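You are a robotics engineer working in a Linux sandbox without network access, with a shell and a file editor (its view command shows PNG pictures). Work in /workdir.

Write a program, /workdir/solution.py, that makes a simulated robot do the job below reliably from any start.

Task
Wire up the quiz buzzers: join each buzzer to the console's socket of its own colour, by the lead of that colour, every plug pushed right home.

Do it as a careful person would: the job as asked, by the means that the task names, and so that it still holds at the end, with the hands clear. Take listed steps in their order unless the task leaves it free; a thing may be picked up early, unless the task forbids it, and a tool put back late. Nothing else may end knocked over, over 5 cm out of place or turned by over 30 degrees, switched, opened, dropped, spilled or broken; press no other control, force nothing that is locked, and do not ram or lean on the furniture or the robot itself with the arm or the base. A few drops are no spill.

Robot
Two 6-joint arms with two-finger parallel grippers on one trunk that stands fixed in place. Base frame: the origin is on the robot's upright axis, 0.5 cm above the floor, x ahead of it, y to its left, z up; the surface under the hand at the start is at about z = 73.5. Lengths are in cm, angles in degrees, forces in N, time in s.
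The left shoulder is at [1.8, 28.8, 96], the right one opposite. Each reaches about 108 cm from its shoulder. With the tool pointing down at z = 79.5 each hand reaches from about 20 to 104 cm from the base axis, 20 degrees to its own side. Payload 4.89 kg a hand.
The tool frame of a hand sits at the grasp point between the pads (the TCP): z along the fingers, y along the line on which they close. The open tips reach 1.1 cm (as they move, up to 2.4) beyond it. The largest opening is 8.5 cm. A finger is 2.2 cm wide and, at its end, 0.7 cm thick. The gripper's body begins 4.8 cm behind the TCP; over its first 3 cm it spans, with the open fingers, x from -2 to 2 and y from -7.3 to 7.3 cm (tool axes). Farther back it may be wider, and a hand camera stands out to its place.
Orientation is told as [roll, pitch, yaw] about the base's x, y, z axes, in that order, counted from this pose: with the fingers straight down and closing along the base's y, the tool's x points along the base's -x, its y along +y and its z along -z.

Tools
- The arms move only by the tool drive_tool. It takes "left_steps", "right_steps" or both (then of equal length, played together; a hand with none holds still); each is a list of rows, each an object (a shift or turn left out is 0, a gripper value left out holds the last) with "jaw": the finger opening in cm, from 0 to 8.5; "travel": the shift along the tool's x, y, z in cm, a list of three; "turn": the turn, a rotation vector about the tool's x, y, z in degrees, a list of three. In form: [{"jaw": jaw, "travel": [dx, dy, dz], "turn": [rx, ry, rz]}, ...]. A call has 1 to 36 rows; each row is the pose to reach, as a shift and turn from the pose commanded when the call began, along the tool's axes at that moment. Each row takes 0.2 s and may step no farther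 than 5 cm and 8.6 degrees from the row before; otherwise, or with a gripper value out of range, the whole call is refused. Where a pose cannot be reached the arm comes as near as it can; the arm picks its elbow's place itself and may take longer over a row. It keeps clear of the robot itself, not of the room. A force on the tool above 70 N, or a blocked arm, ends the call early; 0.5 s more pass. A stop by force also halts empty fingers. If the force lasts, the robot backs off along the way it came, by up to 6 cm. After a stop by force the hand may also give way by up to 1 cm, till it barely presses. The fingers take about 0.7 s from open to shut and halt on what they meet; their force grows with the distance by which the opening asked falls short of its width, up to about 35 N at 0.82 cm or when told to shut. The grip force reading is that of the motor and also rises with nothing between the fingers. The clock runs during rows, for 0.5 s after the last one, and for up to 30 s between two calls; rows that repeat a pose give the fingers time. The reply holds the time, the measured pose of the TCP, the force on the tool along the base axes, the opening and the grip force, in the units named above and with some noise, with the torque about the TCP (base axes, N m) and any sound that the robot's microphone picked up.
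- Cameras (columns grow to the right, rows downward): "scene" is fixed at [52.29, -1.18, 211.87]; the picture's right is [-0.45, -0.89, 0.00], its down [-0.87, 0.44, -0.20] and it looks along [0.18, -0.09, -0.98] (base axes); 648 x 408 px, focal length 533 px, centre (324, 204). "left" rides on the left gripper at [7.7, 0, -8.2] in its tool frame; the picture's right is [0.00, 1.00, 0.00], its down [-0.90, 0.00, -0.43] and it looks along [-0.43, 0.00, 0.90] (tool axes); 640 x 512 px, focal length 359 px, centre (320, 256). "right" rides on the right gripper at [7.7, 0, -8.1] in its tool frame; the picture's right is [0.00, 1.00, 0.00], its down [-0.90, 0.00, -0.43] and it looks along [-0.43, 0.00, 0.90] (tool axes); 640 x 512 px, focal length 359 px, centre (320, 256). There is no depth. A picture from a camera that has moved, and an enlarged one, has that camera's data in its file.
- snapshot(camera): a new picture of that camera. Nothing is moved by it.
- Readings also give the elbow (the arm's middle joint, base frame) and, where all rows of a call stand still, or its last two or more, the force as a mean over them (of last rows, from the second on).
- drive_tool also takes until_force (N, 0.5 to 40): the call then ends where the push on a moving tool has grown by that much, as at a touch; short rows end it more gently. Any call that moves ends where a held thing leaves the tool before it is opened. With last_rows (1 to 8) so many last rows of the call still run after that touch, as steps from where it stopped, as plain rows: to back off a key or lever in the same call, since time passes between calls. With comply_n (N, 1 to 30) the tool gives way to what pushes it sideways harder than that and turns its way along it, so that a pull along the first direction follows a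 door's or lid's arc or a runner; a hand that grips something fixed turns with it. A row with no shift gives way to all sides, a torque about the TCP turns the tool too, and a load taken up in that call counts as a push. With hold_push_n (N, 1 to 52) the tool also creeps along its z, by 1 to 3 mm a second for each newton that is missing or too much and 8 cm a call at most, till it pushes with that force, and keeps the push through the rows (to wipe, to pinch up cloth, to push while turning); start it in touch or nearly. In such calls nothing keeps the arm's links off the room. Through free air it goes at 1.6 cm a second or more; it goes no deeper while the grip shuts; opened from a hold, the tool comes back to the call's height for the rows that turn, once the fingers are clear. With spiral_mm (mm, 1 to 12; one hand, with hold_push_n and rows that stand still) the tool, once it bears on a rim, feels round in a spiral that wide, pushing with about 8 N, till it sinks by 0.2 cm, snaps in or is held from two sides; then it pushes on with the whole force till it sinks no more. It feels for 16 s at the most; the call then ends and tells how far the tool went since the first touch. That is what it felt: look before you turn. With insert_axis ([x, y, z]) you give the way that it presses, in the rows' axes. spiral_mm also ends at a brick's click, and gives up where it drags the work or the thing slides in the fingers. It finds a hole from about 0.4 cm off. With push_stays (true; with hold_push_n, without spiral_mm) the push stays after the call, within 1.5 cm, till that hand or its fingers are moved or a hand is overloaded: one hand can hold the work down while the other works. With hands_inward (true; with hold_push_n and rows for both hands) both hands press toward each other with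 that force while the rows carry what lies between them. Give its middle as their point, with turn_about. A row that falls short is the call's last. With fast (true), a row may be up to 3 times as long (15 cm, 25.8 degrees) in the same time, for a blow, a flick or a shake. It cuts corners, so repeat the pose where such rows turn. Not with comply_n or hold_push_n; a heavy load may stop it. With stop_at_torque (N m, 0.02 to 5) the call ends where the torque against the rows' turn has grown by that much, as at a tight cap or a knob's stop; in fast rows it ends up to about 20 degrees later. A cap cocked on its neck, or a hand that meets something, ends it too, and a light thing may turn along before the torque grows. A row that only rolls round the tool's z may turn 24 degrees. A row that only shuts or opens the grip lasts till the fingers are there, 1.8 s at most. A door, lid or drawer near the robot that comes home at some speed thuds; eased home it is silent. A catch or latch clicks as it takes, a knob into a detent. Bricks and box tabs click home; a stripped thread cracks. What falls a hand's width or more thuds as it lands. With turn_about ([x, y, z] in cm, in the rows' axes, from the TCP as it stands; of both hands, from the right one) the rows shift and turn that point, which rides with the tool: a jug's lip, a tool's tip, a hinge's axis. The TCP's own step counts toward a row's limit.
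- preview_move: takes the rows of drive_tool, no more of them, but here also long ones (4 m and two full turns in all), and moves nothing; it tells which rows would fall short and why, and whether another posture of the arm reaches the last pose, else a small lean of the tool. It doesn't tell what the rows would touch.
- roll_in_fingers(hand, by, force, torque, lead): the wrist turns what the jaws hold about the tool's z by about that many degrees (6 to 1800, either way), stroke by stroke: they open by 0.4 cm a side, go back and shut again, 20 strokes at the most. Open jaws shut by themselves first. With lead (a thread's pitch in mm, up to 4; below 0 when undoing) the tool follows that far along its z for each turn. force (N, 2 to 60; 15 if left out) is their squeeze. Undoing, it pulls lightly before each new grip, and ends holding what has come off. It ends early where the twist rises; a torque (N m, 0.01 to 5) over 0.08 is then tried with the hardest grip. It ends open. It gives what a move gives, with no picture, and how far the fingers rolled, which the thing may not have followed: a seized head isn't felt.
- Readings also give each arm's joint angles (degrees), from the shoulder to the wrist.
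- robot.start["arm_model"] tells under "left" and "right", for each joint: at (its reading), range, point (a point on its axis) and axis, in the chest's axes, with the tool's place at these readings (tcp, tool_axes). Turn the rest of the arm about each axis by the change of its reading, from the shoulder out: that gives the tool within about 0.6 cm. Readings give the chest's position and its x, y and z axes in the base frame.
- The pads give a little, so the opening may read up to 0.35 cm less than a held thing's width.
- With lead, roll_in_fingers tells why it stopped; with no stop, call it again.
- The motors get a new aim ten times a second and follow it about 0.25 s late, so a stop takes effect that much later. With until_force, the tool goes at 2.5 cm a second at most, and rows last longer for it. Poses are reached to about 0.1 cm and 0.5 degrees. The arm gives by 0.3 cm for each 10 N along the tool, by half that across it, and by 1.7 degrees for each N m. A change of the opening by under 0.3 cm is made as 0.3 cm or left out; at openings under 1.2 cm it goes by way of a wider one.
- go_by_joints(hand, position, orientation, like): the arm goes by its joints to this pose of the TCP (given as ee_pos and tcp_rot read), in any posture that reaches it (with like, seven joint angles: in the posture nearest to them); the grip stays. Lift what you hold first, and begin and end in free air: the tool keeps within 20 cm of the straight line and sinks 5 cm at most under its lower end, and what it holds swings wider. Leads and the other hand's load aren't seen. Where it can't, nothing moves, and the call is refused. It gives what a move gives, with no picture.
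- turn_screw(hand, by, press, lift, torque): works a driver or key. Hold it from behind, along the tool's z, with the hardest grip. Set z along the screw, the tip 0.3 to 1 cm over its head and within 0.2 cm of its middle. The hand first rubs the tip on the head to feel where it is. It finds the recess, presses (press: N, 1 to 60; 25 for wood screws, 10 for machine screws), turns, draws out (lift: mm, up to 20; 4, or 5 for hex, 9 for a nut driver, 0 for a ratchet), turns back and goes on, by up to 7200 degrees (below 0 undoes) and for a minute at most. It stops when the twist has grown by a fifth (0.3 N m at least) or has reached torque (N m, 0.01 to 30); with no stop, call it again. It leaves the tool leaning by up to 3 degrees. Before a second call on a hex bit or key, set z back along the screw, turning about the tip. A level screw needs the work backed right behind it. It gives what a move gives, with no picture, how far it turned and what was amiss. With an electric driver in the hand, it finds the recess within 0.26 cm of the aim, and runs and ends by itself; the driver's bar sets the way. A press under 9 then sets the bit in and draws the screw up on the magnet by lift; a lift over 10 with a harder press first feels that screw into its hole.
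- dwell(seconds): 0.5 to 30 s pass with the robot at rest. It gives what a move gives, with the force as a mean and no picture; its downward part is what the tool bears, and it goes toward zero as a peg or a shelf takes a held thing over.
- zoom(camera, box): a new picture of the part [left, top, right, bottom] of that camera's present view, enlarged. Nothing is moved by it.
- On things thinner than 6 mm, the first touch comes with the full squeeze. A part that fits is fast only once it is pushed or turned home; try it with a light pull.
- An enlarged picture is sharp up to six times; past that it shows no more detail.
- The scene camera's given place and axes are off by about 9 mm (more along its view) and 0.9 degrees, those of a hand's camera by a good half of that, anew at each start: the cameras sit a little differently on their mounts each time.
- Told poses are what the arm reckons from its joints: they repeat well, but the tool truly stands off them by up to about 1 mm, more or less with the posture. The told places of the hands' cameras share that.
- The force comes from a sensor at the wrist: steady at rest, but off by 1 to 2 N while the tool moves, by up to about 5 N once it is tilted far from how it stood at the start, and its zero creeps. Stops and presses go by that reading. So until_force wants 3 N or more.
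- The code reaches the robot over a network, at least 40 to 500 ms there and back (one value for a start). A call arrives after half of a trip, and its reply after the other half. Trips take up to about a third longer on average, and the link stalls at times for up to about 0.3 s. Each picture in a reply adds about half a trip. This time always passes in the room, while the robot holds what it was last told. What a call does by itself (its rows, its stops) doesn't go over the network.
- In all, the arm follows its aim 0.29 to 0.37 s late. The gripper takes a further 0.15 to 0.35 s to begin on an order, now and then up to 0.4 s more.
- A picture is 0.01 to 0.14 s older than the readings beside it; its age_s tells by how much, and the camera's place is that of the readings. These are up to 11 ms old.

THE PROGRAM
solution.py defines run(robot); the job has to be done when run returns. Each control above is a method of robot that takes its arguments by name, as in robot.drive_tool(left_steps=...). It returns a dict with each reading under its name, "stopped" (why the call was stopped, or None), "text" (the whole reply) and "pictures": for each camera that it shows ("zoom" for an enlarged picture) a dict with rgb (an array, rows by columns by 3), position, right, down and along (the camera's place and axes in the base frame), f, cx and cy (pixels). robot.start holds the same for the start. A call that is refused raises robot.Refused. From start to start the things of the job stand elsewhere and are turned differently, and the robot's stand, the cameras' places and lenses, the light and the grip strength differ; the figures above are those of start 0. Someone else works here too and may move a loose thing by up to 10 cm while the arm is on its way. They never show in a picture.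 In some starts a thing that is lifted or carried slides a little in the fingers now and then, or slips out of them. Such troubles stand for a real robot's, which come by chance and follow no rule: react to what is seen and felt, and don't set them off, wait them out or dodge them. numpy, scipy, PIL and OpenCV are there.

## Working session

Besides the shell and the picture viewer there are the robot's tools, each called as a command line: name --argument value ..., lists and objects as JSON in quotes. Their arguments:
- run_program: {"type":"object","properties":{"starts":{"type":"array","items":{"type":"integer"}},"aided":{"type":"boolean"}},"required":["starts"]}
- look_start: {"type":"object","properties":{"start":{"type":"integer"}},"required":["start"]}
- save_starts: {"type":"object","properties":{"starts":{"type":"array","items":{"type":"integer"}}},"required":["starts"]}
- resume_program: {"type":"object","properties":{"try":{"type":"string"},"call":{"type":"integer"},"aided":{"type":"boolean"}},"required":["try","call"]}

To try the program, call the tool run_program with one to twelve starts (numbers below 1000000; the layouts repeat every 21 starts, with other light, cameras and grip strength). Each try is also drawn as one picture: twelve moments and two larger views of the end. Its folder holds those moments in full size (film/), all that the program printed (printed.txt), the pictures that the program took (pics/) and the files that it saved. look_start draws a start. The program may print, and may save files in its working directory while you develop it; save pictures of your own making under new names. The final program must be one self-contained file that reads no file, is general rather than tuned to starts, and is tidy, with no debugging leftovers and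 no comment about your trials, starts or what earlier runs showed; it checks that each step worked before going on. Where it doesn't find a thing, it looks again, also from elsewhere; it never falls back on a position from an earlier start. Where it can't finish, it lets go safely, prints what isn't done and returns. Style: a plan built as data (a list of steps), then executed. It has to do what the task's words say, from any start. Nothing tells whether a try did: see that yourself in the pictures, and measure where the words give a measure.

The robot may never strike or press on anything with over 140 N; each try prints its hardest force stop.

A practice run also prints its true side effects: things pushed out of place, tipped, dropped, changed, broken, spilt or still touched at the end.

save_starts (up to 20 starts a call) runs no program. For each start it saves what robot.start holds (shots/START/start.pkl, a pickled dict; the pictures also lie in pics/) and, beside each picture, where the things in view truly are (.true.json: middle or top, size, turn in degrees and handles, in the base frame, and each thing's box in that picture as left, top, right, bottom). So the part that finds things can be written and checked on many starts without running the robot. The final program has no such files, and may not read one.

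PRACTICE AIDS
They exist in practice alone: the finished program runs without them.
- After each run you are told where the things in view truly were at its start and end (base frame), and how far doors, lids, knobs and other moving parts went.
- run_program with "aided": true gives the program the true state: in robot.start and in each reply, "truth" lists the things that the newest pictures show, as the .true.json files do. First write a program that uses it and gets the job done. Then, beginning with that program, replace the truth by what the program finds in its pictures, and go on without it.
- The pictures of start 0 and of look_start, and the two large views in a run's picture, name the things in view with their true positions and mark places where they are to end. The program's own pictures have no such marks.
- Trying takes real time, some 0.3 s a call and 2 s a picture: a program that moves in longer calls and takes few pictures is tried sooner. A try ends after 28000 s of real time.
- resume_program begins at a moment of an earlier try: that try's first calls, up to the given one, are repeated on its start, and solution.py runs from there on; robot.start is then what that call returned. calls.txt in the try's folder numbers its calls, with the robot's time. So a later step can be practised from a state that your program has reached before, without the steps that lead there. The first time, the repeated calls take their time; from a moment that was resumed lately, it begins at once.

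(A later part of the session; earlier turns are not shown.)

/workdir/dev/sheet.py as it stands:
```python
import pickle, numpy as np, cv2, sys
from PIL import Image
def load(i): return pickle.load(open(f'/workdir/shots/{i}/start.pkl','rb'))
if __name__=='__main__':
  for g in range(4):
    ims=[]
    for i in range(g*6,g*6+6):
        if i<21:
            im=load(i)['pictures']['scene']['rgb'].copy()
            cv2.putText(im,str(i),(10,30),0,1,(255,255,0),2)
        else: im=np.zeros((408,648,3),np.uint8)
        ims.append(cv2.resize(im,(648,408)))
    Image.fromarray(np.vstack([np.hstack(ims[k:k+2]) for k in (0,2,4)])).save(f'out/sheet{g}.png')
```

View /workdir/out/sheet0.png

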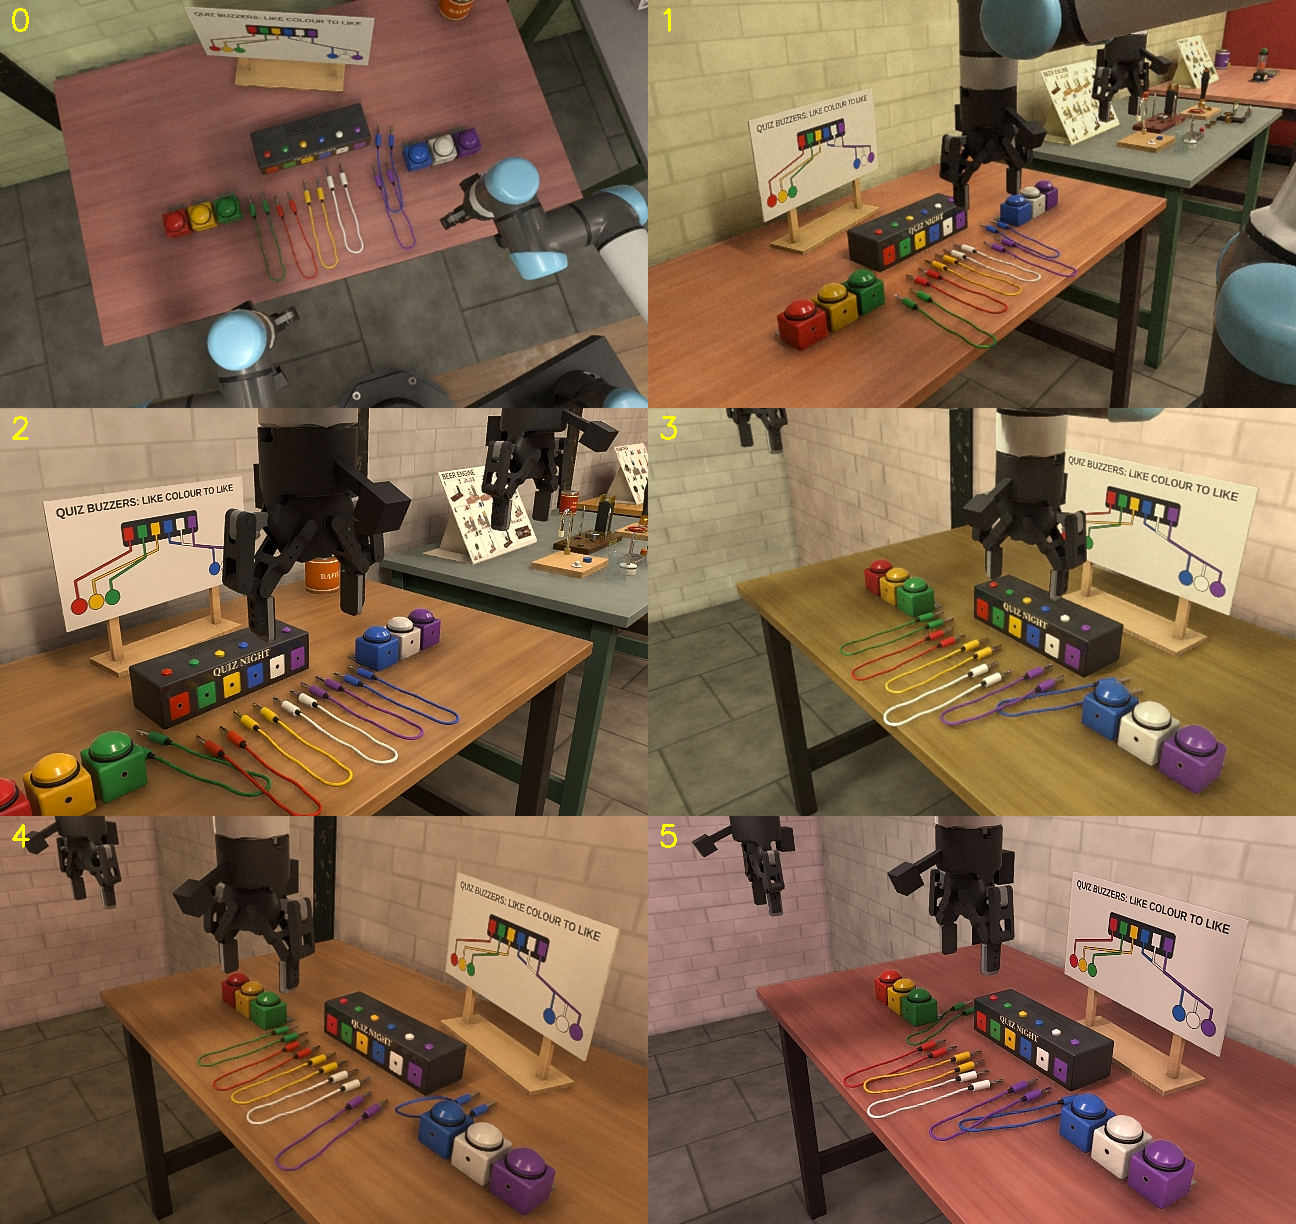

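View /workdir/out/sheet1.png

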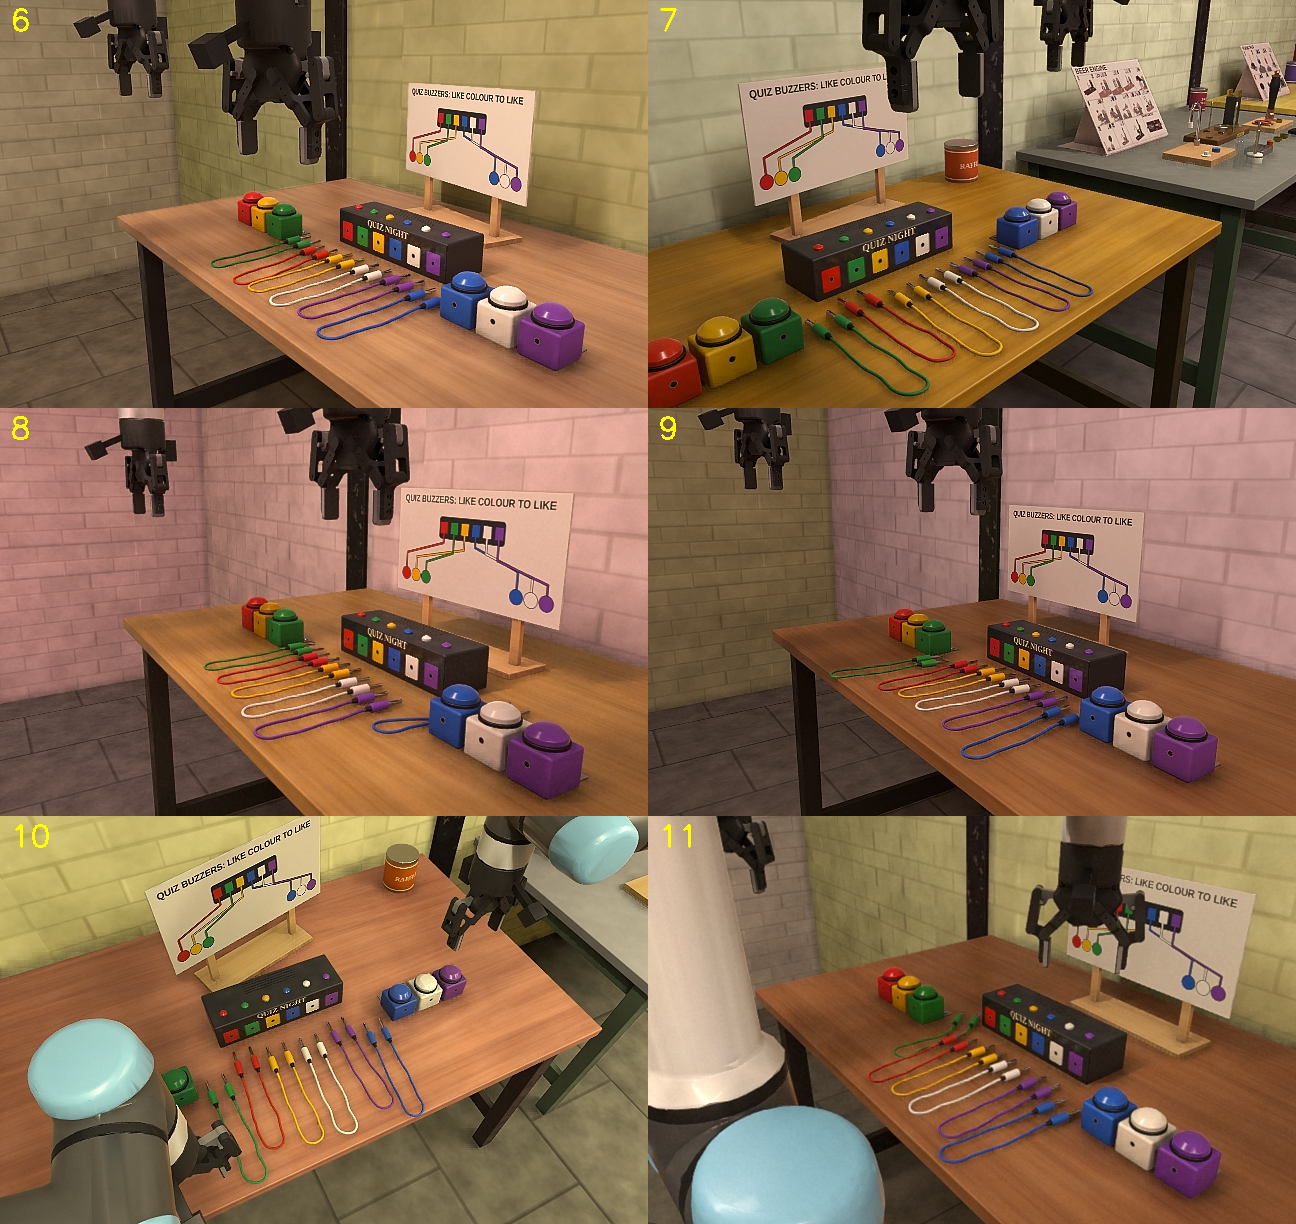

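View /workdir/out/sheet2.png

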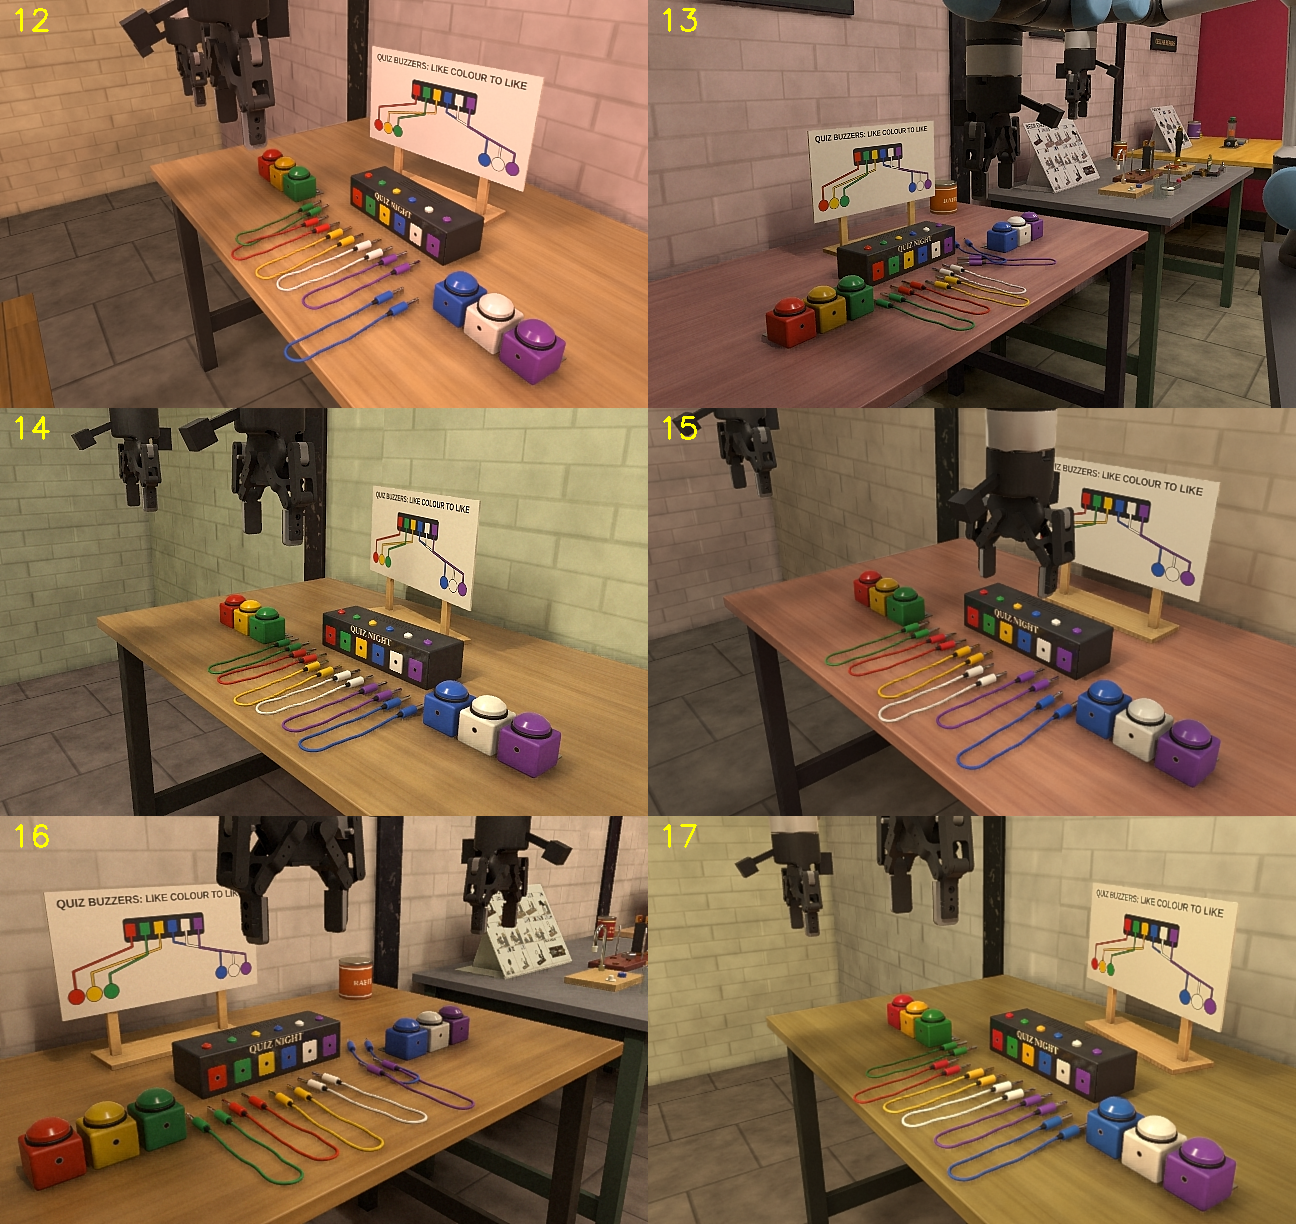

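View /workdir/out/sheet3.png

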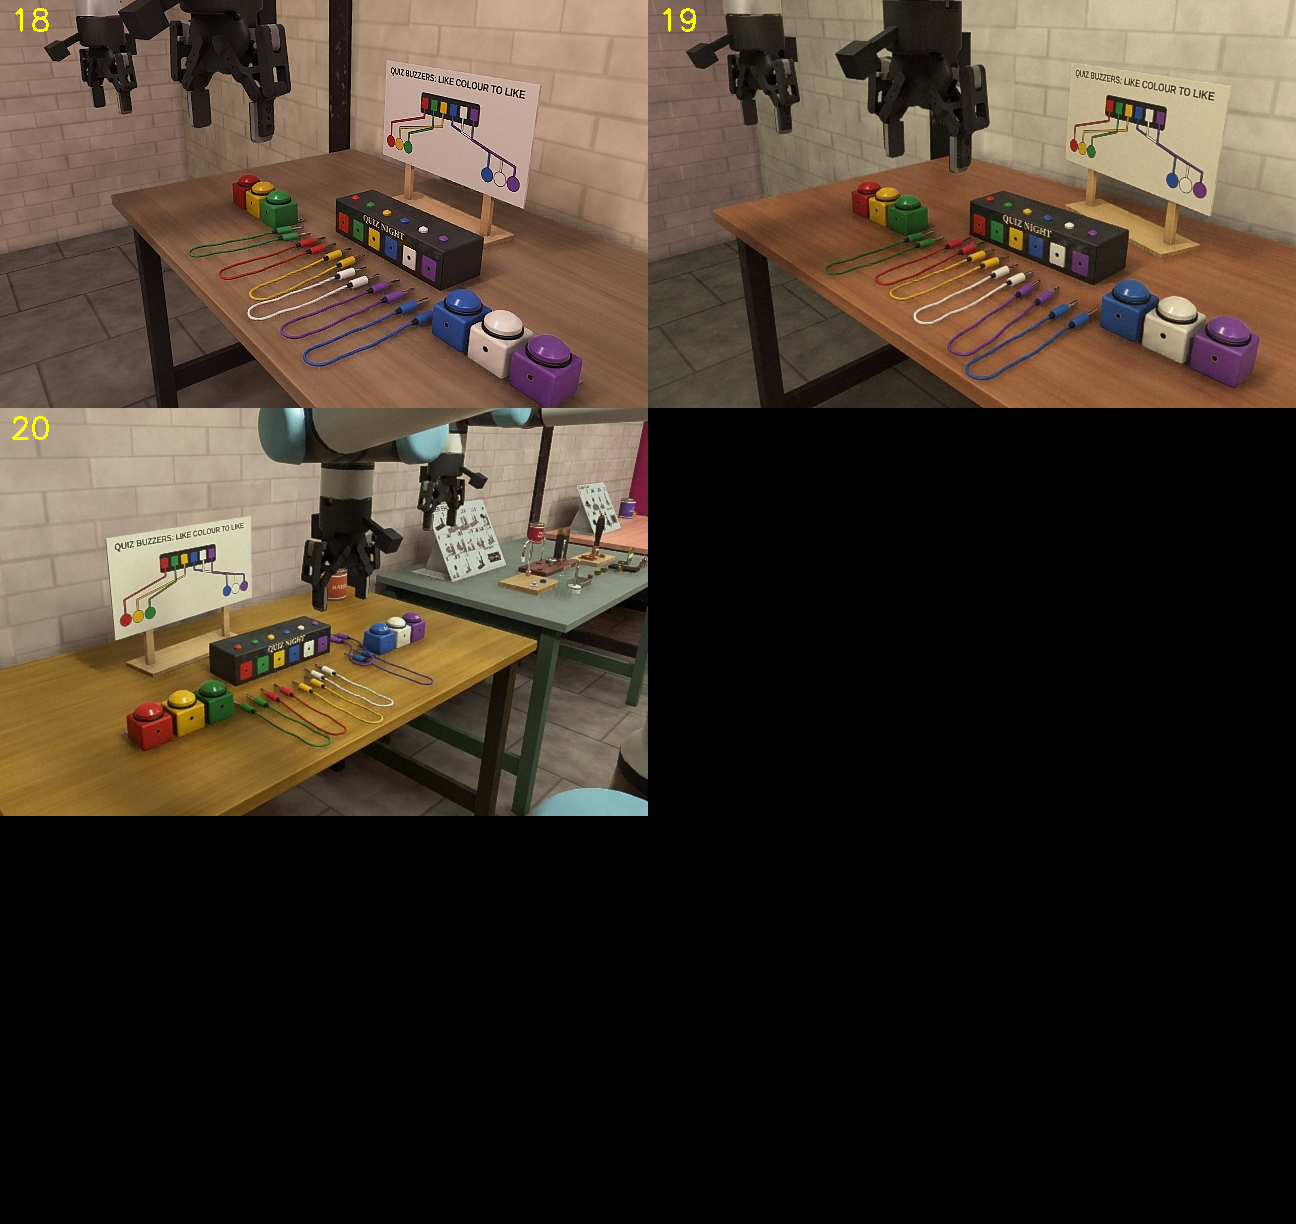

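```bash
cd /workdir; cat > dev/truth.py <<'E'
import json,pickle,numpy as np
def truth(i):
    th={}
    for c in ['scene','right','left']:
        d=json.load(open(f'/workdir/shots/{i}/pics/000_{c}.true.json'))
        for t in d['things']:
            th[(t['name'],tuple(t.get('centre',t.get('top',[]))))]=t
    return list(th.values())
if __name__=='__main__':
  names=set()
  for i in range(21):
    s=pickle.load(open(f'shots/{i}/start.pkl','rb'))
    print(i,'L',s['left_ee_pos'],s['left_tcp_rot'],'R',s['right_ee_pos'],s['right_tcp_rot'],s['chest position'],s['pictures']['left']['f'],s['pictures']['right']['f'],s['pictures']['left']['rgb'].shape)
    T=truth(i)
    for t in T: names.add(t['name'])
    print('   ',' | '.join('%s %s %d'%(t['name'][:3],' '.join('%.1f'%v for v in t['centre']),t['yaw']) for t in T if 'plug' in t['name']))
  print(names)
E
python3 dev/truth.py
cat > dev/sheet2.py <<'E'
import pickle, numpy as np, cv2, sys
from PIL import Image
from sheet import load
ims=[]
for i in [1,2,3,5,13,20]:
    p=load(i)['pictures']
    im=np.hstack([p['right']['rgb'],p['left']['rgb']]).copy()
    cv2.putText(im,str(i),(10,30),0,1,(255,255,0),2); ims.append(im)
Image.fromarray(np.vstack(ims[:3])).save('/workdir/out/h0.png')
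Image.fromarray(np.vstack(ims[3:])).save('/workdir/out/h1.png')
E
cd dev; python3 sheet2.py
```

```text
0 L [54.59, 12.45, 110.84] [0.0, 0.0, 0.0] R [56.47, -35.47, 101.63] [0.0, 0.0, 0.1] [0.0, -0.0, 95.99] 359.4 359.4 (512, 640, 3)
    red 82.1 -0.7 74.2 -98 | red 81.6 -4.3 74.2 -98 | yel 82.1 -8.9 74.2 -105 | yel 81.1 -12.3 74.2 -105 | gre 85.7 5.5 74.2 -102 | gre 85.0 2.0 74.2 -102 | blu 86.8 -33.1 74.2 -120 | blu 85.0 -36.2 74.2 -120 | whi 82.7 -16.1 74.2 -103 | whi 81.8 -19.6 74.2 -103
1 L [44.3, 46.39, 102.99] [-0.1, 0.1, -0.1] R [56.0, 2.48, 106.41] [-0.1, -0.1, 0.0] [0.01, 0.01, 96.01] 359.4 359.4 (512, 640, 3)
    red 74.7 39.4 74.0 -78 | red 75.5 35.9 74.0 -78 | yel 78.0 32.7 74.0 -78 | yel 78.8 29.2 74.0 -78 | gre 69.1 45.8 74.0 -84 | gre 69.5 42.3 74.0 -84 | blu 85.4 11.2 74.0 -89 | blu 85.4 7.6 74.0 -89 | whi 79.6 26.2 74.0 -77 | whi 80.4 22.7 74.0 -77
2 L [52.19, 32.2, 104.31] [0.0, 0.1, 0.1] R [55.87, -4.55, 107.46] [0.0, 0.0, -0.1] [0.01, -0.0, 96.02] 359.4 359.4 (512, 640, 3)
    red 79.7 29.3 75.6 -84 | red 79.8 25.6 75.6 -89 | yel 82.3 21.7 75.6 -89 | yel 82.3 18.1 75.6 -89 | gre 85.5 37.7 75.6 -68 | gre 87.1 34.4 75.6 -68 | blu 82.6 0.5 75.6 -83 | blu 83.0 -3.0 75.6 -83 | whi 81.9 14.3 75.6 -87 | whi 82.1 10.8 75.6 -87
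3 L [62.92, 24.86, 111.55] [0.0, 0.0, 0.1] R [64.7, -28.88, 101.7] [0.0, 0.0, 0.0] [-0.0, 0.01, 96.02] 359.4 359.4 (512, 640, 3)
    red 82.2 3.2 75.3 -98 | red 81.7 -0.3 75.3 -98 | yel 83.8 -4.5 75.3 -99 | yel 83.2 -8.0 75.3 -99 | gre 86.3 10.1 75.3 -102 | gre 85.5 6.6 75.3 -102 | blu 89.4 -30.3 75.3 -123 | blu 87.6 -33.4 75.3 -124 | whi 78.2 -11.3 75.3 -100 | whi 77.5 -14.8 75.3 -100
4 L [55.21, 9.67, 105.43] [0.0, 0.0, 0.0] R [47.21, -37.56, 106.19] [0.0, 0.0, 0.0] [-0.0, -0.0, 95.99] 359.4 359.4 (512, 640, 3)
    red 79.5 -14.7 74.9 -99 | red 78.9 -18.3 74.9 -99 | yel 78.8 -22.1 74.9 -105 | yel 77.9 -25.6 74.9 -105 | gre 83.3 -8.5 74.9 -106 | gre 82.3 -11.9 74.9 -106 | blu 84.2 -49.9 74.9 -106 | blu 83.2 -53.4 74.9 -106 | whi 76.6 -29.0 74.9 -107 | whi 75.6 -32.4 74.9 -107
5 L [52.37, 19.92, 104.84] [0.0, 0.0, 0.0] R [64.9, -22.84, 105.58] [0.0, 0.0, 0.0] [-0.01, -0.01, 95.98] 359.4 359.4 (512, 640, 3)
    red 77.6 9.6 75.4 -84 | red 78.0 6.0 75.4 -84 | yel 81.0 2.1 75.4 -92 | yel 79.5 -1.5 75.4 -89 | gre 93.3 23.0 75.4 -78 | gre 94.0 19.5 75.4 -78 | blu 88.3 -20.6 75.4 -104 | blu 87.3 -23.9 75.4 -108 | whi 77.9 -4.7 75.4 -96 | whi 78.2 -8.5 75.4 -99
6 L [55.86, 4.33, 107.94] [0.0, 0.0, 0.0] R [44.55, -40.41, 103.84] [0.0, 0.0, 0.0] [-0.0, -0.0, 96.01] 359.4 359.4 (512, 640, 3)
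    red 82.4 -10.5 75.5 -95 | red 82.1 -14.1 75.5 -95 | yel 82.1 -17.7 75.5 -103 | yel 81.3 -21.2 75.5 -103 | gre 85.2 -3.6 75.5 -103 | gre 84.4 -7.1 75.5 -103 | blu 77.7 -38.7 75.5 -105 | blu 76.7 -42.1 75.5 -105 | whi 80.8 -24.9 75.5 -104 | whi 79.9 -28.3 75.5 -104
7 L [54.22, 14.07, 110.62] [-0.1, 0.0, -0.1] R [63.65, -32.82, 109.07] [0.1, 0.0, 0.0] [-0.01, -0.0, 95.99] 359.4 359.4 (512, 640, 3)
    red 84.2 -2.3 74.0 -102 | red 83.4 -5.8 74.0 -102 | yel 79.5 -8.5 74.0 -108 | yel 78.4 -12.0 74.0 -108 | gre 83.5 4.8 74.0 -103 | gre 82.7 1.3 74.0 -103 | blu 75.7 -29.4 74.0 -103 | blu 74.9 -32.9 74.0 -103 | whi 78.4 -15.7 74.0 -105 | whi 77.5 -19.1 74.0 -105
8 L [57.98, 12.38, 102.3] [0.0, -0.1, 0.0] R [64.1, -37.66, 104.19] [-0.1, 0.0, -0.1] [0.0, 0.01, 95.99] 359.4 359.4 (512, 640, 3)
    red 82.3 -4.7 74.4 -96 | red 81.9 -8.3 74.4 -96 | yel 81.5 -11.9 74.4 -96 | yel 81.2 -15.4 74.4 -96 | gre 83.9 2.4 74.4 -97 | gre 83.5 -1.2 74.4 -97 | blu 89.9 -40.4 74.4 -95 | blu 89.6 -44.0 74.4 -95 | whi 79.5 -19.5 74.4 -96 | whi 79.1 -23.1 74.4 -96
9 L [54.73, 12.06, 110.07] [0.0, 0.0, 0.0] R [57.11, -32.05, 107.75] [0.0, 0.0, 0.0] [-0.0, 0.0, 96.01] 359.4 359.4 (512, 640, 3)
    red 86.0 -7.3 73.8 -103 | red 85.2 -10.8 73.8 -103 | yel 86.3 -14.6 73.8 -108 | yel 85.2 -18.0 73.8 -108 | gre 83.4 0.9 73.8 -114 | gre 81.9 -2.4 73.8 -114 | blu 78.4 -35.3 73.8 -97 | blu 77.9 -38.9 73.8 -97 | whi 84.6 -21.8 73.8 -110 | whi 83.4 -25.2 73.8 -110
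10 L [53.75, 15.65, 103.69] [-0.1, 0.1, 0.0] R [67.02, -41.87, 105.81] [0.0, -0.1, 0.1] [0.01, 0.01, 96.02] 359.4 359.4 (512, 640, 3)
    red 83.6 -0.8 75.4 -100 | red 83.0 -4.3 75.4 -100 | yel 80.8 -7.5 75.4 -99 | yel 80.2 -11.0 75.4 -99 | gre 80.1 6.8 75.4 -94 | gre 79.8 3.2 75.4 -94 | blu 75.1 -29.0 75.4 -103 | blu 74.3 -32.5 75.4 -103 | whi 79.1 -14.6 75.4 -101 | whi 78.5 -18.2 75.4 -101
11 L [56.03, -2.75, 107.72] [0.1, 0.0, 0.1] R [51.7, -57.08, 101.59] [0.0, 0.0, 0.0] [0.01, 0.01, 95.98] 359.4 359.4 (512, 640, 3)
    red 76.7 -31.5 74.1 -125 | red 74.6 -34.4 74.1 -125 | yel 73.4 -38.2 74.1 -128 | yel 71.2 -41.1 74.1 -128 | gre 86.2 -30.0 74.1 -90 | gre 86.2 -33.6 74.1 -90 | blu 58.1 -53.5 74.1 -134 | blu 55.6 -56.1 74.1 -134 | whi 69.1 -43.4 74.1 -129 | whi 66.8 -46.2 74.1 -129
12 L [62.02, 44.63, 100.55] [0.1, 0.0, 0.0] R [55.53, -7.75, 110.85] [0.1, 0.0, 0.0] [0.02, -0.01, 96.0] 359.4 359.4 (512, 640, 3)
    red 80.5 28.8 74.4 -83 | red 81.4 25.4 74.4 -84 | yel 82.8 22.2 74.4 -79 | yel 83.5 18.7 74.4 -79 | gre 82.5 35.6 74.4 -75 | gre 83.2 33.0 74.4 -72 | blu 80.4 0.1 74.4 -82 | blu 80.9 -3.4 74.4 -82 | whi 85.5 15.6 74.4 -84 | whi 85.9 12.0 74.4 -84
13 L [53.9, 15.52, 102.27] [0.4, 0.0, -0.1] R [58.97, -48.46, 108.8] [0.0, -0.1, 0.1] [0.0, 0.01, 96.0] 359.4 359.4 (512, 640, 3)
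    red 83.8 -6.5 74.3 -101 | red 83.1 -10.0 74.3 -101 | yel 78.5 -12.4 74.3 -99 | yel 77.9 -15.9 74.3 -99 | gre 84.1 1.1 74.3 -100 | gre 83.4 -2.4 74.3 -100 | blu 89.3 -41.4 74.3 -137 | blu 86.7 -43.9 74.3 -137 | whi 81.3 -19.9 74.3 -104 | whi 80.5 -23.4 74.3 -104
14 L [51.15, 22.94, 105.97] [0.0, 0.1, 0.1] R [53.14, -17.79, 106.47] [0.0, 0.0, 0.0] [-0.01, -0.01, 95.99] 359.4 359.4 (512, 640, 3)
    red 80.6 19.0 74.4 -86 | red 80.8 15.4 74.4 -86 | yel 79.0 11.6 74.4 -79 | yel 79.7 8.1 74.4 -79 | gre 81.1 26.3 74.4 -80 | gre 81.7 22.8 74.4 -80 | blu 81.4 -9.1 74.4 -86 | blu 81.6 -12.7 74.4 -86 | whi 81.3 4.8 74.4 -85 | whi 81.6 1.2 74.4 -85
15 L [54.24, 14.28, 106.37] [0.0, -0.1, 0.1] R [63.56, -34.19, 101.03] [0.0, 0.0, 0.0] [-0.01, 0.01, 96.02] 359.4 359.4 (512, 640, 3)
    red 81.5 -0.1 74.6 -100 | red 80.8 -3.7 74.6 -100 | yel 81.3 -7.4 74.6 -93 | yel 81.1 -11.0 74.6 -93 | gre 81.0 7.3 74.6 -96 | gre 80.6 3.8 74.6 -96 | blu 78.9 -29.1 74.6 -91 | blu 78.8 -32.7 74.6 -91 | whi 77.6 -14.4 74.6 -97 | whi 77.1 -17.9 74.6 -97
16 L [55.29, 9.21, 106.39] [0.0, 0.0, 0.0] R [59.71, -34.76, 102.14] [0.0, 0.0, 0.0] [-0.0, 0.02, 95.99] 359.4 359.4 (512, 640, 3)
    red 84.4 -4.2 75.0 -95 | red 84.1 -7.8 75.0 -95 | yel 81.8 -11.4 75.0 -99 | yel 81.3 -14.9 75.0 -99 | gre 84.3 2.4 75.0 -96 | gre 84.0 -1.1 75.0 -96 | blu 90.5 -38.0 75.0 -131 | blu 88.1 -40.7 75.0 -131 | whi 82.1 -18.7 75.0 -89 | whi 82.2 -22.3 75.0 -89
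17 L [56.19, 34.21, 101.66] [0.0, 0.0, 0.0] R [54.18, -14.35, 110.05] [0.1, 0.0, 0.0] [0.01, 0.01, 96.01] 359.4 359.4 (512, 640, 3)
    red 78.0 25.5 74.4 -82 | red 78.5 21.9 74.4 -82 | yel 81.4 18.3 74.4 -86 | yel 81.6 14.7 74.4 -86 | gre 84.3 32.9 74.4 -85 | gre 84.6 29.3 74.4 -85 | blu 81.6 -3.5 74.4 -85 | blu 81.9 -7.1 74.4 -85 | whi 82.4 10.9 74.4 -91 | whi 82.4 7.3 74.4 -91
18 L [61.53, 12.79, 102.48] [0.0, -0.1, 0.0] R [45.98, -39.33, 109.47] [0.0, -0.1, 0.0] [-0.01, -0.01, 95.99] 359.4 359.4 (512, 640, 3)
    red 84.4 -14.5 75.5 -104 | red 83.5 -18.0 75.5 -104 | yel 83.6 -22.0 75.5 -98 | yel 83.1 -25.5 75.5 -98 | gre 85.7 -7.0 75.5 -115 | gre 84.2 -10.3 75.5 -115 | blu 77.4 -42.5 75.5 -104 | blu 76.5 -45.9 75.5 -104 | whi 79.6 -28.3 75.5 -105 | whi 78.7 -31.8 75.5 -105
19 L [54.6, 12.89, 100.68] [0.0, 0.0, -0.1] R [50.95, -23.48, 102.62] [-0.1, 0.0, -0.1] [-0.0, 0.01, 95.99] 359.4 359.4 (512, 640, 3)
    red 85.2 1.9 74.2 -96 | red 84.9 -1.7 74.2 -96 | yel 83.6 -5.0 74.2 -100 | yel 83.0 -8.6 74.2 -100 | gre 82.5 9.8 74.2 -100 | gre 81.9 6.2 74.2 -100 | blu 76.6 -26.6 74.2 -97 | blu 76.2 -30.2 74.2 -97 | whi 81.3 -12.1 74.2 -96 | whi 80.9 -15.7 74.2 -96
20 L [52.37, 20.03, 105.02] [0.0, 0.0, 0.0] R [65.7, -26.1, 109.64] [0.0, -0.1, 0.0] [0.0, 0.0, 96.02] 359.4 359.4 (512, 640, 3)
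    red 79.8 10.6 74.9 -94 | red 79.6 7.0 74.9 -94 | yel 78.0 2.9 74.9 -92 | yel 77.9 -0.7 74.9 -92 | gre 79.4 17.8 74.9 -87 | gre 79.6 14.3 74.9 -87 | blu 81.1 -18.2 75.0 -87 | blu 81.3 -21.8 74.9 -87 | whi 81.0 -3.7 74.9 -90 | whi 81.0 -7.3 74.9 -90
{'yellow jack plug', 'purple lead', 'white lead', 'red jack plug', 'white jack plug', 'red lead', 'blue lead', 'blue jack plug', 'green lead', 'yellow lead', 'green jack plug'}
```

View /workdir/out/h0.png

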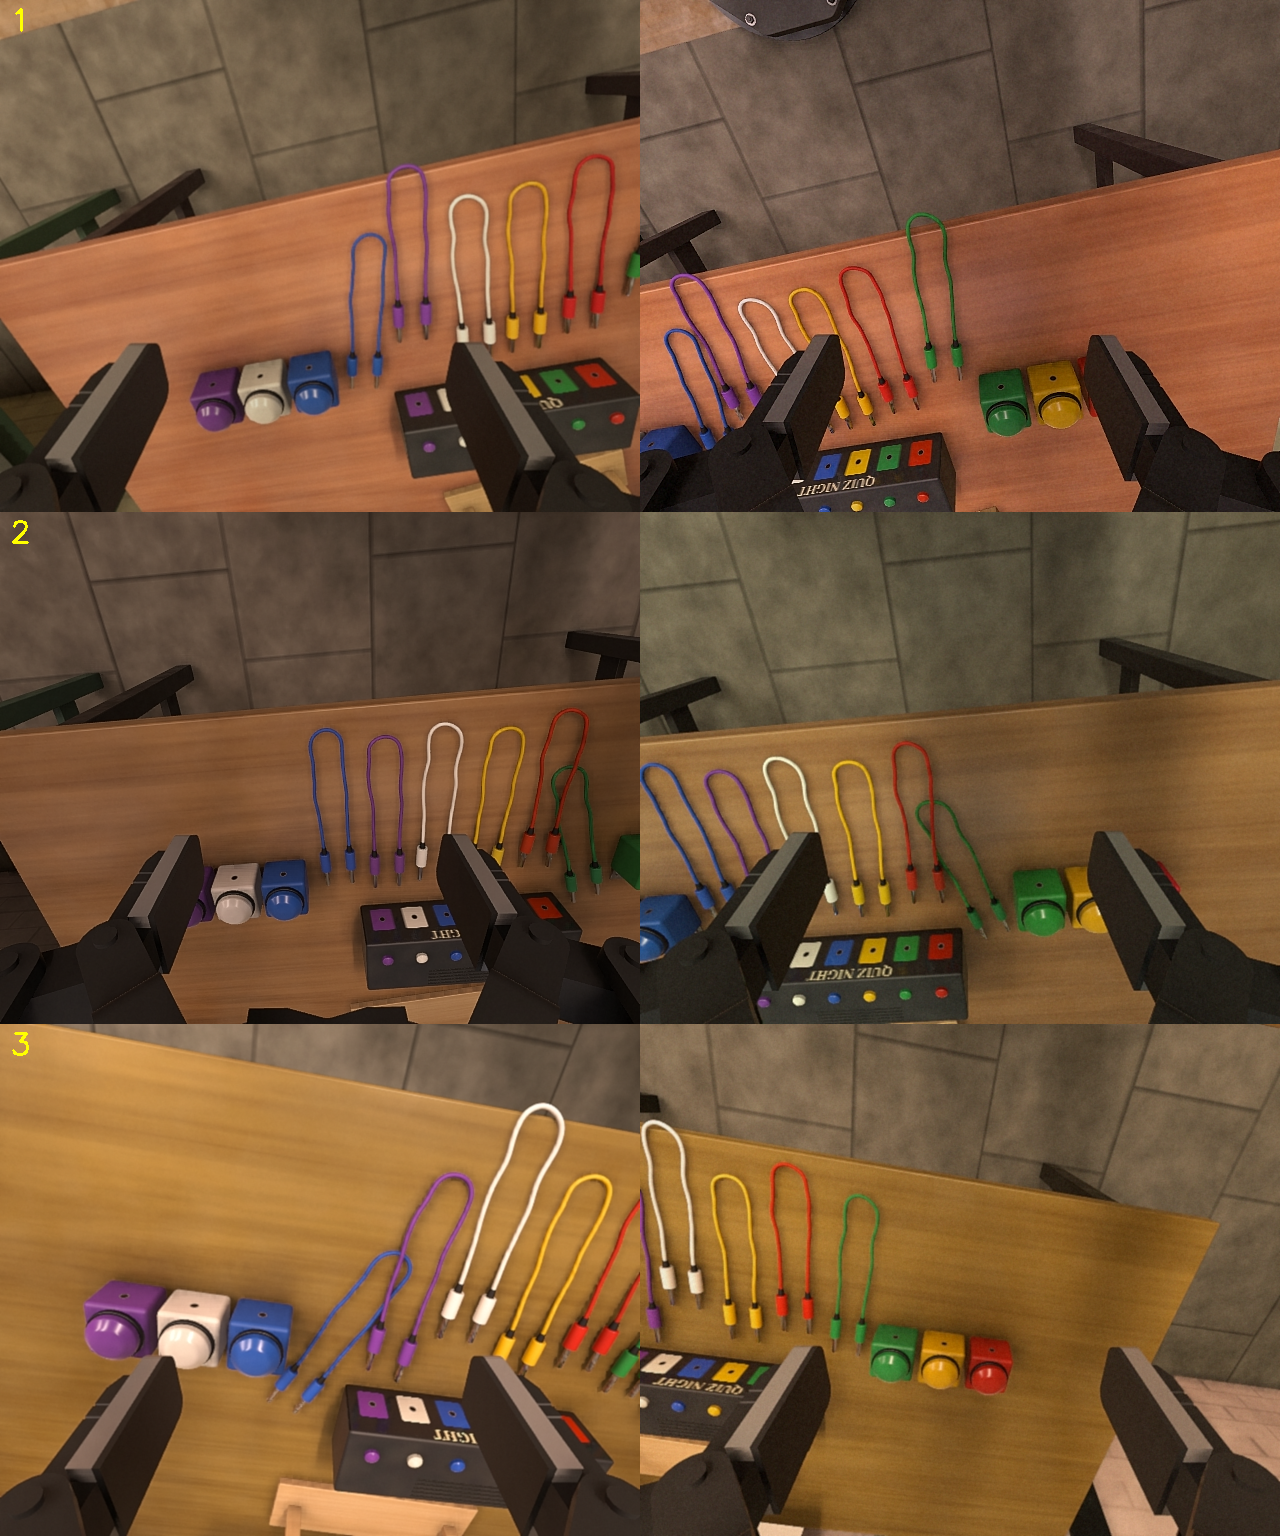

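```bash
cd /workdir; cat > dev/base0.py <<'E'
import numpy as np, cv2, pickle, time
from scipy.spatial.transform import Rotation as Rot
R0=np.diag([-1.,1.,-1.])
def rot(roll=0,pitch=0,yaw=0): return Rot.from_euler('xyz',[roll,pitch,yaw],degrees=True).as_matrix()@R0
class Rig:
    def __init__(s,robot):
        s.r=robot; s.last=robot.start; s.log=[]
    def pose(s,h): return np.array(s.last[h+'_ee_pos'],float),rot(*s.last[h+'_tcp_rot'])
    def drive(s,h,rows,**k):
        s.last=s.r.drive_tool(**{h+'_steps':rows},**k); return s.last
    def move(s,h,p=None,R=None,jaw=None,step=3.,**k):
        p0,Rn=s.pose(h)
        p=p0 if p is None else np.array(p,float); R=Rn if R is None else R
        d=Rn.T@(p-p0); w=Rot.from_matrix(Rn.T@R).as_rotvec(degrees=True)
        n=int(max(1,np.ceil(np.linalg.norm(d)/step),np.ceil(np.linalg.norm(w)/7)))
        n=min(n,36)
        rows=[{'travel':list(map(float,d*(i+1)/n)),'turn':list(map(float,w*(i+1)/n))} for i in range(n)]
        if jaw is not None:
            for r in rows: r['jaw']=jaw
        return s.drive(h,rows,**k)
    def jaw(s,h,w):
        return s.drive(h,[{'jaw':w}])
    def snap(s,c,tag='',box=None):
        r=s.r.snapshot(camera=c) if box is None else s.r.zoom(camera=c,box=box)
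        pic=r['pictures'][c if box is None else 'zoom']
        s.log.append(dict(tag=tag,cam=c,pic=pic,box=box,read={k:v for k,v in r.items() if k!='pictures'},last={k:v for k,v in s.last.items() if k!='pictures'}))
        return pic
    def save(s): pickle.dump(s.log,open('log.pkl','wb'))
E
cat > dev/e1.py <<'E'
def run(robot):
    g=Rig(robot)
    t=time.time()
    r=g.move('right',[76,-42,90],rot(0,0,-10))
    print(r['text'],list(r['pictures']),time.time()-t)
    g.snap('right','a')
    print(g.log[-1]['read'])
    r=g.move('right',[78,-44,82],rot(0,-15,-10),jaw=8.5); print(r['right_ee_pos'],r['right_tcp_rot'])
    g.snap('right','b')
    g.snap('right','bz',[220,220,420,380])
    print(g.log[-1]['read'],{k:v for k,v in g.log[-1]['pic'].items() if k!='rgb'},g.log[-1]['pic']['rgb'].shape)
    r=g.move('right',[80,-18,84],rot(0,-15,-10)); print(r['right_ee_pos'],r['right_tcp_rot'])
    g.snap('right','c')
    r=g.move('right',[81,-19.4,80],rot(0,0,-13),jaw=2.8); print(r['right_ee_pos'],r['right_tcp_rot'])
    g.snap('right','d')
    g.snap('right','dz',[220,220,420,380])
    g.snap('scene','s',[240,80,500,260])
    r=g.move('right',[75,-25,100],rot(0,0,-10),jaw=8.5)
    g.snap('right','e')
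    r=g.move('right',[75,-25,100],rot(0,-25,-10),jaw=8.5)
    g.snap('right','f')
    r=g.move('right',[75,-25,100],rot(0,-25,-10),jaw=0)
    g.snap('right','g')
    r=g.move('right',[85,-46,95],rot(0,0,-100),jaw=8.5); print(r['text'])
    g.snap('right','h')
    print(robot.preview_move(right_steps=[{'travel':[0,80,0]}]))
    print(time.time()-t)
    g.save()
E
cat dev/base0.py dev/e1.py > solution.py
```

```text
(no output)
```

run_program --starts '[0]'

```text
start 0: the program ran to its end; ended at 23 s after 20 calls; force stops 0; side effects: none; picture: runs/003_start0/film.png
truly, at the start (base frame, cm): red lead middle [69.7, -0.8, 73.8]; red jack plug middle [82.1, -0.7, 74.2], turned -98.0 degrees; red jack plug middle [81.6, -4.3, 74.2], turned -98.0 degrees; yellow lead middle [69.8, -7.4, 73.8]; yellow jack plug middle [82.1, -8.9, 74.2], turned -105.0 degrees; yellow jack plug middle [81.1, -12.3, 74.2], turned -105.0 degrees; green lead middle [73.3, 6.3, 73.8]; green jack plug middle [85.7, 5.5, 74.2], turned -102.0 degrees; green jack plug middle [85.0, 2.0, 74.2], turned -102.0 degrees; blue lead middle [74.7, -30.0, 73.9]; blue jack plug middle [86.8, -33.1, 74.2], turned -120.0 degrees; blue jack plug middle [85.0, -36.2, 74.2], turned -120.0 degrees; white lead middle [70.3, -15.0, 73.8]; white jack plug middle [82.7, -16.1, 74.2], turned -103.0 degrees; white jack plug middle [81.8, -19.6, 74.2], turned -103.0 degrees; purple lead middle [64.7, -27.1, 73.8]
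truly, at the end (base frame, cm): red lead middle [69.7, -0.8, 73.8]; red jack plug middle [82.1, -0.7, 74.2], turned -98.0 degrees; red jack plug middle [81.6, -4.3, 74.2], turned -98.0 degrees; yellow lead middle [69.8, -7.4, 73.8]; yellow jack plug middle [82.1, -8.9, 74.2], turned -105.0 degrees; yellow jack plug middle [81.1, -12.3, 74.2], turned -105.0 degrees; green lead middle [73.3, 6.3, 73.8]; green jack plug middle [85.7, 5.5, 74.2], turned -102.0 degrees; green jack plug middle [85.0, 2.0, 74.2], turned -102.0 degrees; blue lead middle [74.7, -30.0, 73.9]; blue jack plug middle [86.8, -33.1, 74.2], turned -120.0 degrees; blue jack plug middle [85.0, -36.2, 74.2], turned -120.0 degrees; white lead middle [70.3, -15.0, 73.8]; white jack plug middle [82.7, -16.1, 74.2], turned -103.0 degrees; white jack plug middle [81.8, -19.6, 74.2], turned -103.0 degrees; purple lead middle [64.7, -27.1, 73.8]
time_s: 2.4
left_ee_pos: [54.61, 12.46, 110.84]
left_tcp_rot: [0.0, 0.0, 0.0]
left_force: [0.7, -0.5, -0.1]
left_wrist_torque: [0.06, 0.1, -0.01]
left_gripper_width: 8.53
left_grip_force: 0.1
left_joint angles: [17.7, 8.4, 0.0, 86.0, 94.4, 90.0, 17.6]
left_elbow: [11.69, 39.51, 137.99]
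right_ee_pos: [76.04, -42.05, 89.99]
right_tcp_rot: [-0.1, 0.1, -10.1]
right_force: [-0.1, 0.1, -0.5]
right_wrist_torque: [0.0, -0.03, 0.01]
right_gripper_width: 8.53
right_grip_force: 0.1
right_joint angles: [-11.0, 33.7, 0.0, 82.3, 115.8, 90.1, -1.0]
right_elbow: [29.3, -45.79, 131.39]
right joints allow a turn about the tool's z of: [170.0, -170.0]
chest position: [0.01, -0.0, 95.99]
chest axes: [[1.0, 0.0, -0.0001], [0.0, 1.0, 0.0], [0.0001, 0.0, 1.0]] [] 1.7516205310821533
{'stopped': None, 'text': 'taken', 'taken': ''}
[77.97, -44.01, 82.03] [0.2, -15.1, -10.1]
{'stopped': None, 'text': '3.20 times; it has an f, cx and cy of its own', '3.20 times; it has an f, cx and cy of its own': ''} {'position': array([ 68.56, -42.42,  87.77]), 'right': array([0.1747, 0.9846, 0.0019]), 'down': array([ 0.747 , -0.1338,  0.6513]), 'along': array([ 0.6416, -0.1123, -0.7588]), 'f': 1150.1, 'cx': 320.0, 'cy': 115.2, 'age_s': 0.029} (512, 640, 3)
[79.97, -17.94, 83.94] [0.0, -15.1, -10.1]
[80.96, -19.38, 80.0] [0.0, 0.1, -12.9]
time_s: 22.4
left_ee_pos: [54.59, 12.43, 110.84]
left_tcp_rot: [0.0, 0.0, -0.1]
left_force: [-0.1, 0.0, -0.4]
left_wrist_torque: [-0.02, -0.01, 0.0]
left_gripper_width: 8.53
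left_grip_force: 0.1
left_joint angles: [17.7, 8.4, 0.0, 86.0, 94.4, 90.0, 17.6]
left_elbow: [11.71, 39.4, 138.0]
right_ee_pos: [85.0, -45.96, 95.05]
right_tcp_rot: [0.1, 0.1, -100.0]
right_force: [0.5, 0.3, -0.9]
right_wrist_torque: [-0.04, 0.06, 0.02]
right_gripper_width: 8.53
right_grip_force: 0.1
right_joint angles: [-12.7, 43.8, 0.0, 57.1, 101.0, 89.9, 87.4]
right_elbow: [34.9, -47.8, 126.71]
right joints allow a turn about the tool's z of: [80.0, -260.0]
chest position: [0.0, -0.0, 95.99]
chest axes: [[1.0, 0.0, 0.0], [0.0, 1.0, 0.0], [0.0, 0.0, 1.0]]
{'stopped': None, 'text': 'right hand would fall short: row 1 (row 1: joint 3 at its end (1 is at the shoulder); short by 69.6 cm and 0.0 degrees; no clear posture reaches the last pose from here)', 'right hand would fall short': 'row 1 (row 1: joint 3 at its end (1 is at the shoulder); short by 69.6 cm and 0.0 degrees; no clear posture reaches the last pose from here)', 'pictures': {}}
23.328333377838135
```

```bash
cd /workdir; ls -R runs/003_start0 | head -60; cat runs/003_start0/calls.txt | cut -c1-200; cat > dev/mont.py <<'E'
import pickle,sys,numpy as np,cv2
from PIL import Image
def mont(ims,out,cols=2,size=(640,512),tags=None):
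    L=[]
    for k,im in enumerate(ims):
        im=cv2.resize(np.ascontiguousarray(im),size,interpolation=cv2.INTER_AREA)
        if tags: cv2.putText(im,str(tags[k]),(5,18),0,0.55,(0,255,255),2)
        L.append(im)
    while len(L)%cols: L.append(np.zeros_like(L[0]))
    Image.fromarray(np.vstack([np.hstack(L[i:i+cols]) for i in range(0,len(L),cols)])).save(out)
if __name__=='__main__':
    log=pickle.load(open(sys.argv[1]+'/log.pkl','rb'))
    idx=eval(sys.argv[2]); cols=int(sys.argv[4]) if len(sys.argv)>4 else 2
    w=int(sys.argv[5]) if len(sys.argv)>5 else 640
    mont([log[i]['pic']['rgb'] for i in idx],sys.argv[3],cols,(w,w*4//5),tags=['%d %s'%(i,log[i]['tag']) for i in idx])
E
python3 dev/mont.py runs/003_start0 "range(0,6)" out/a.png;python3 dev/mont.py runs/003_start0 "range(6,11)" out/b.png
```

```text
runs/003_start0:
calls.txt
film
film.png
log.pkl
pics
printed.txt
solution.py

runs/003_start0/film:
00_0s.png
01_0s.png
02_8s.png
03_8s.png
04_8s.png
05_14s.png
06_14s.png
07_22s.png
08_22s.png
09_22s.png
10_23s.png
11_23s.png

runs/003_start0/pics:
000_left.json
000_left.png
000_right.json
000_right.png
000_scene.json
000_scene.png
002_right.json
002_right.png
004_right.json
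004_right.png
005_zoom.json
005_zoom.png
008_right.json
008_right.png
010_right.json
010_right.png
011_zoom.json
011_zoom.png
012_zoom.json
012_zoom.png
015_right.json
015_right.png
017_right.json
017_right.png
019_right.json
019_right.png
022_right.json
022_right.png
1 2.4 s drive_tool
2 2.7 s snapshot
3 4.3 s drive_tool
4 4.5 s snapshot
5 4.9 s zoom
6 7.7 s drive_tool
7 8.0 s snapshot
8 10.2 s drive_tool
9 10.5 s snapshot
10 10.8 s zoom
11 11.2 s zoom
12 14.0 s drive_tool
13 14.3 s snapshot
14 16.2 s drive_tool
15 16.4 s snapshot
16 18.3 s drive_tool
17 18.6 s snapshot
18 22.4 s drive_tool
19 22.6 s snapshot
20 23.0 s preview_move
```

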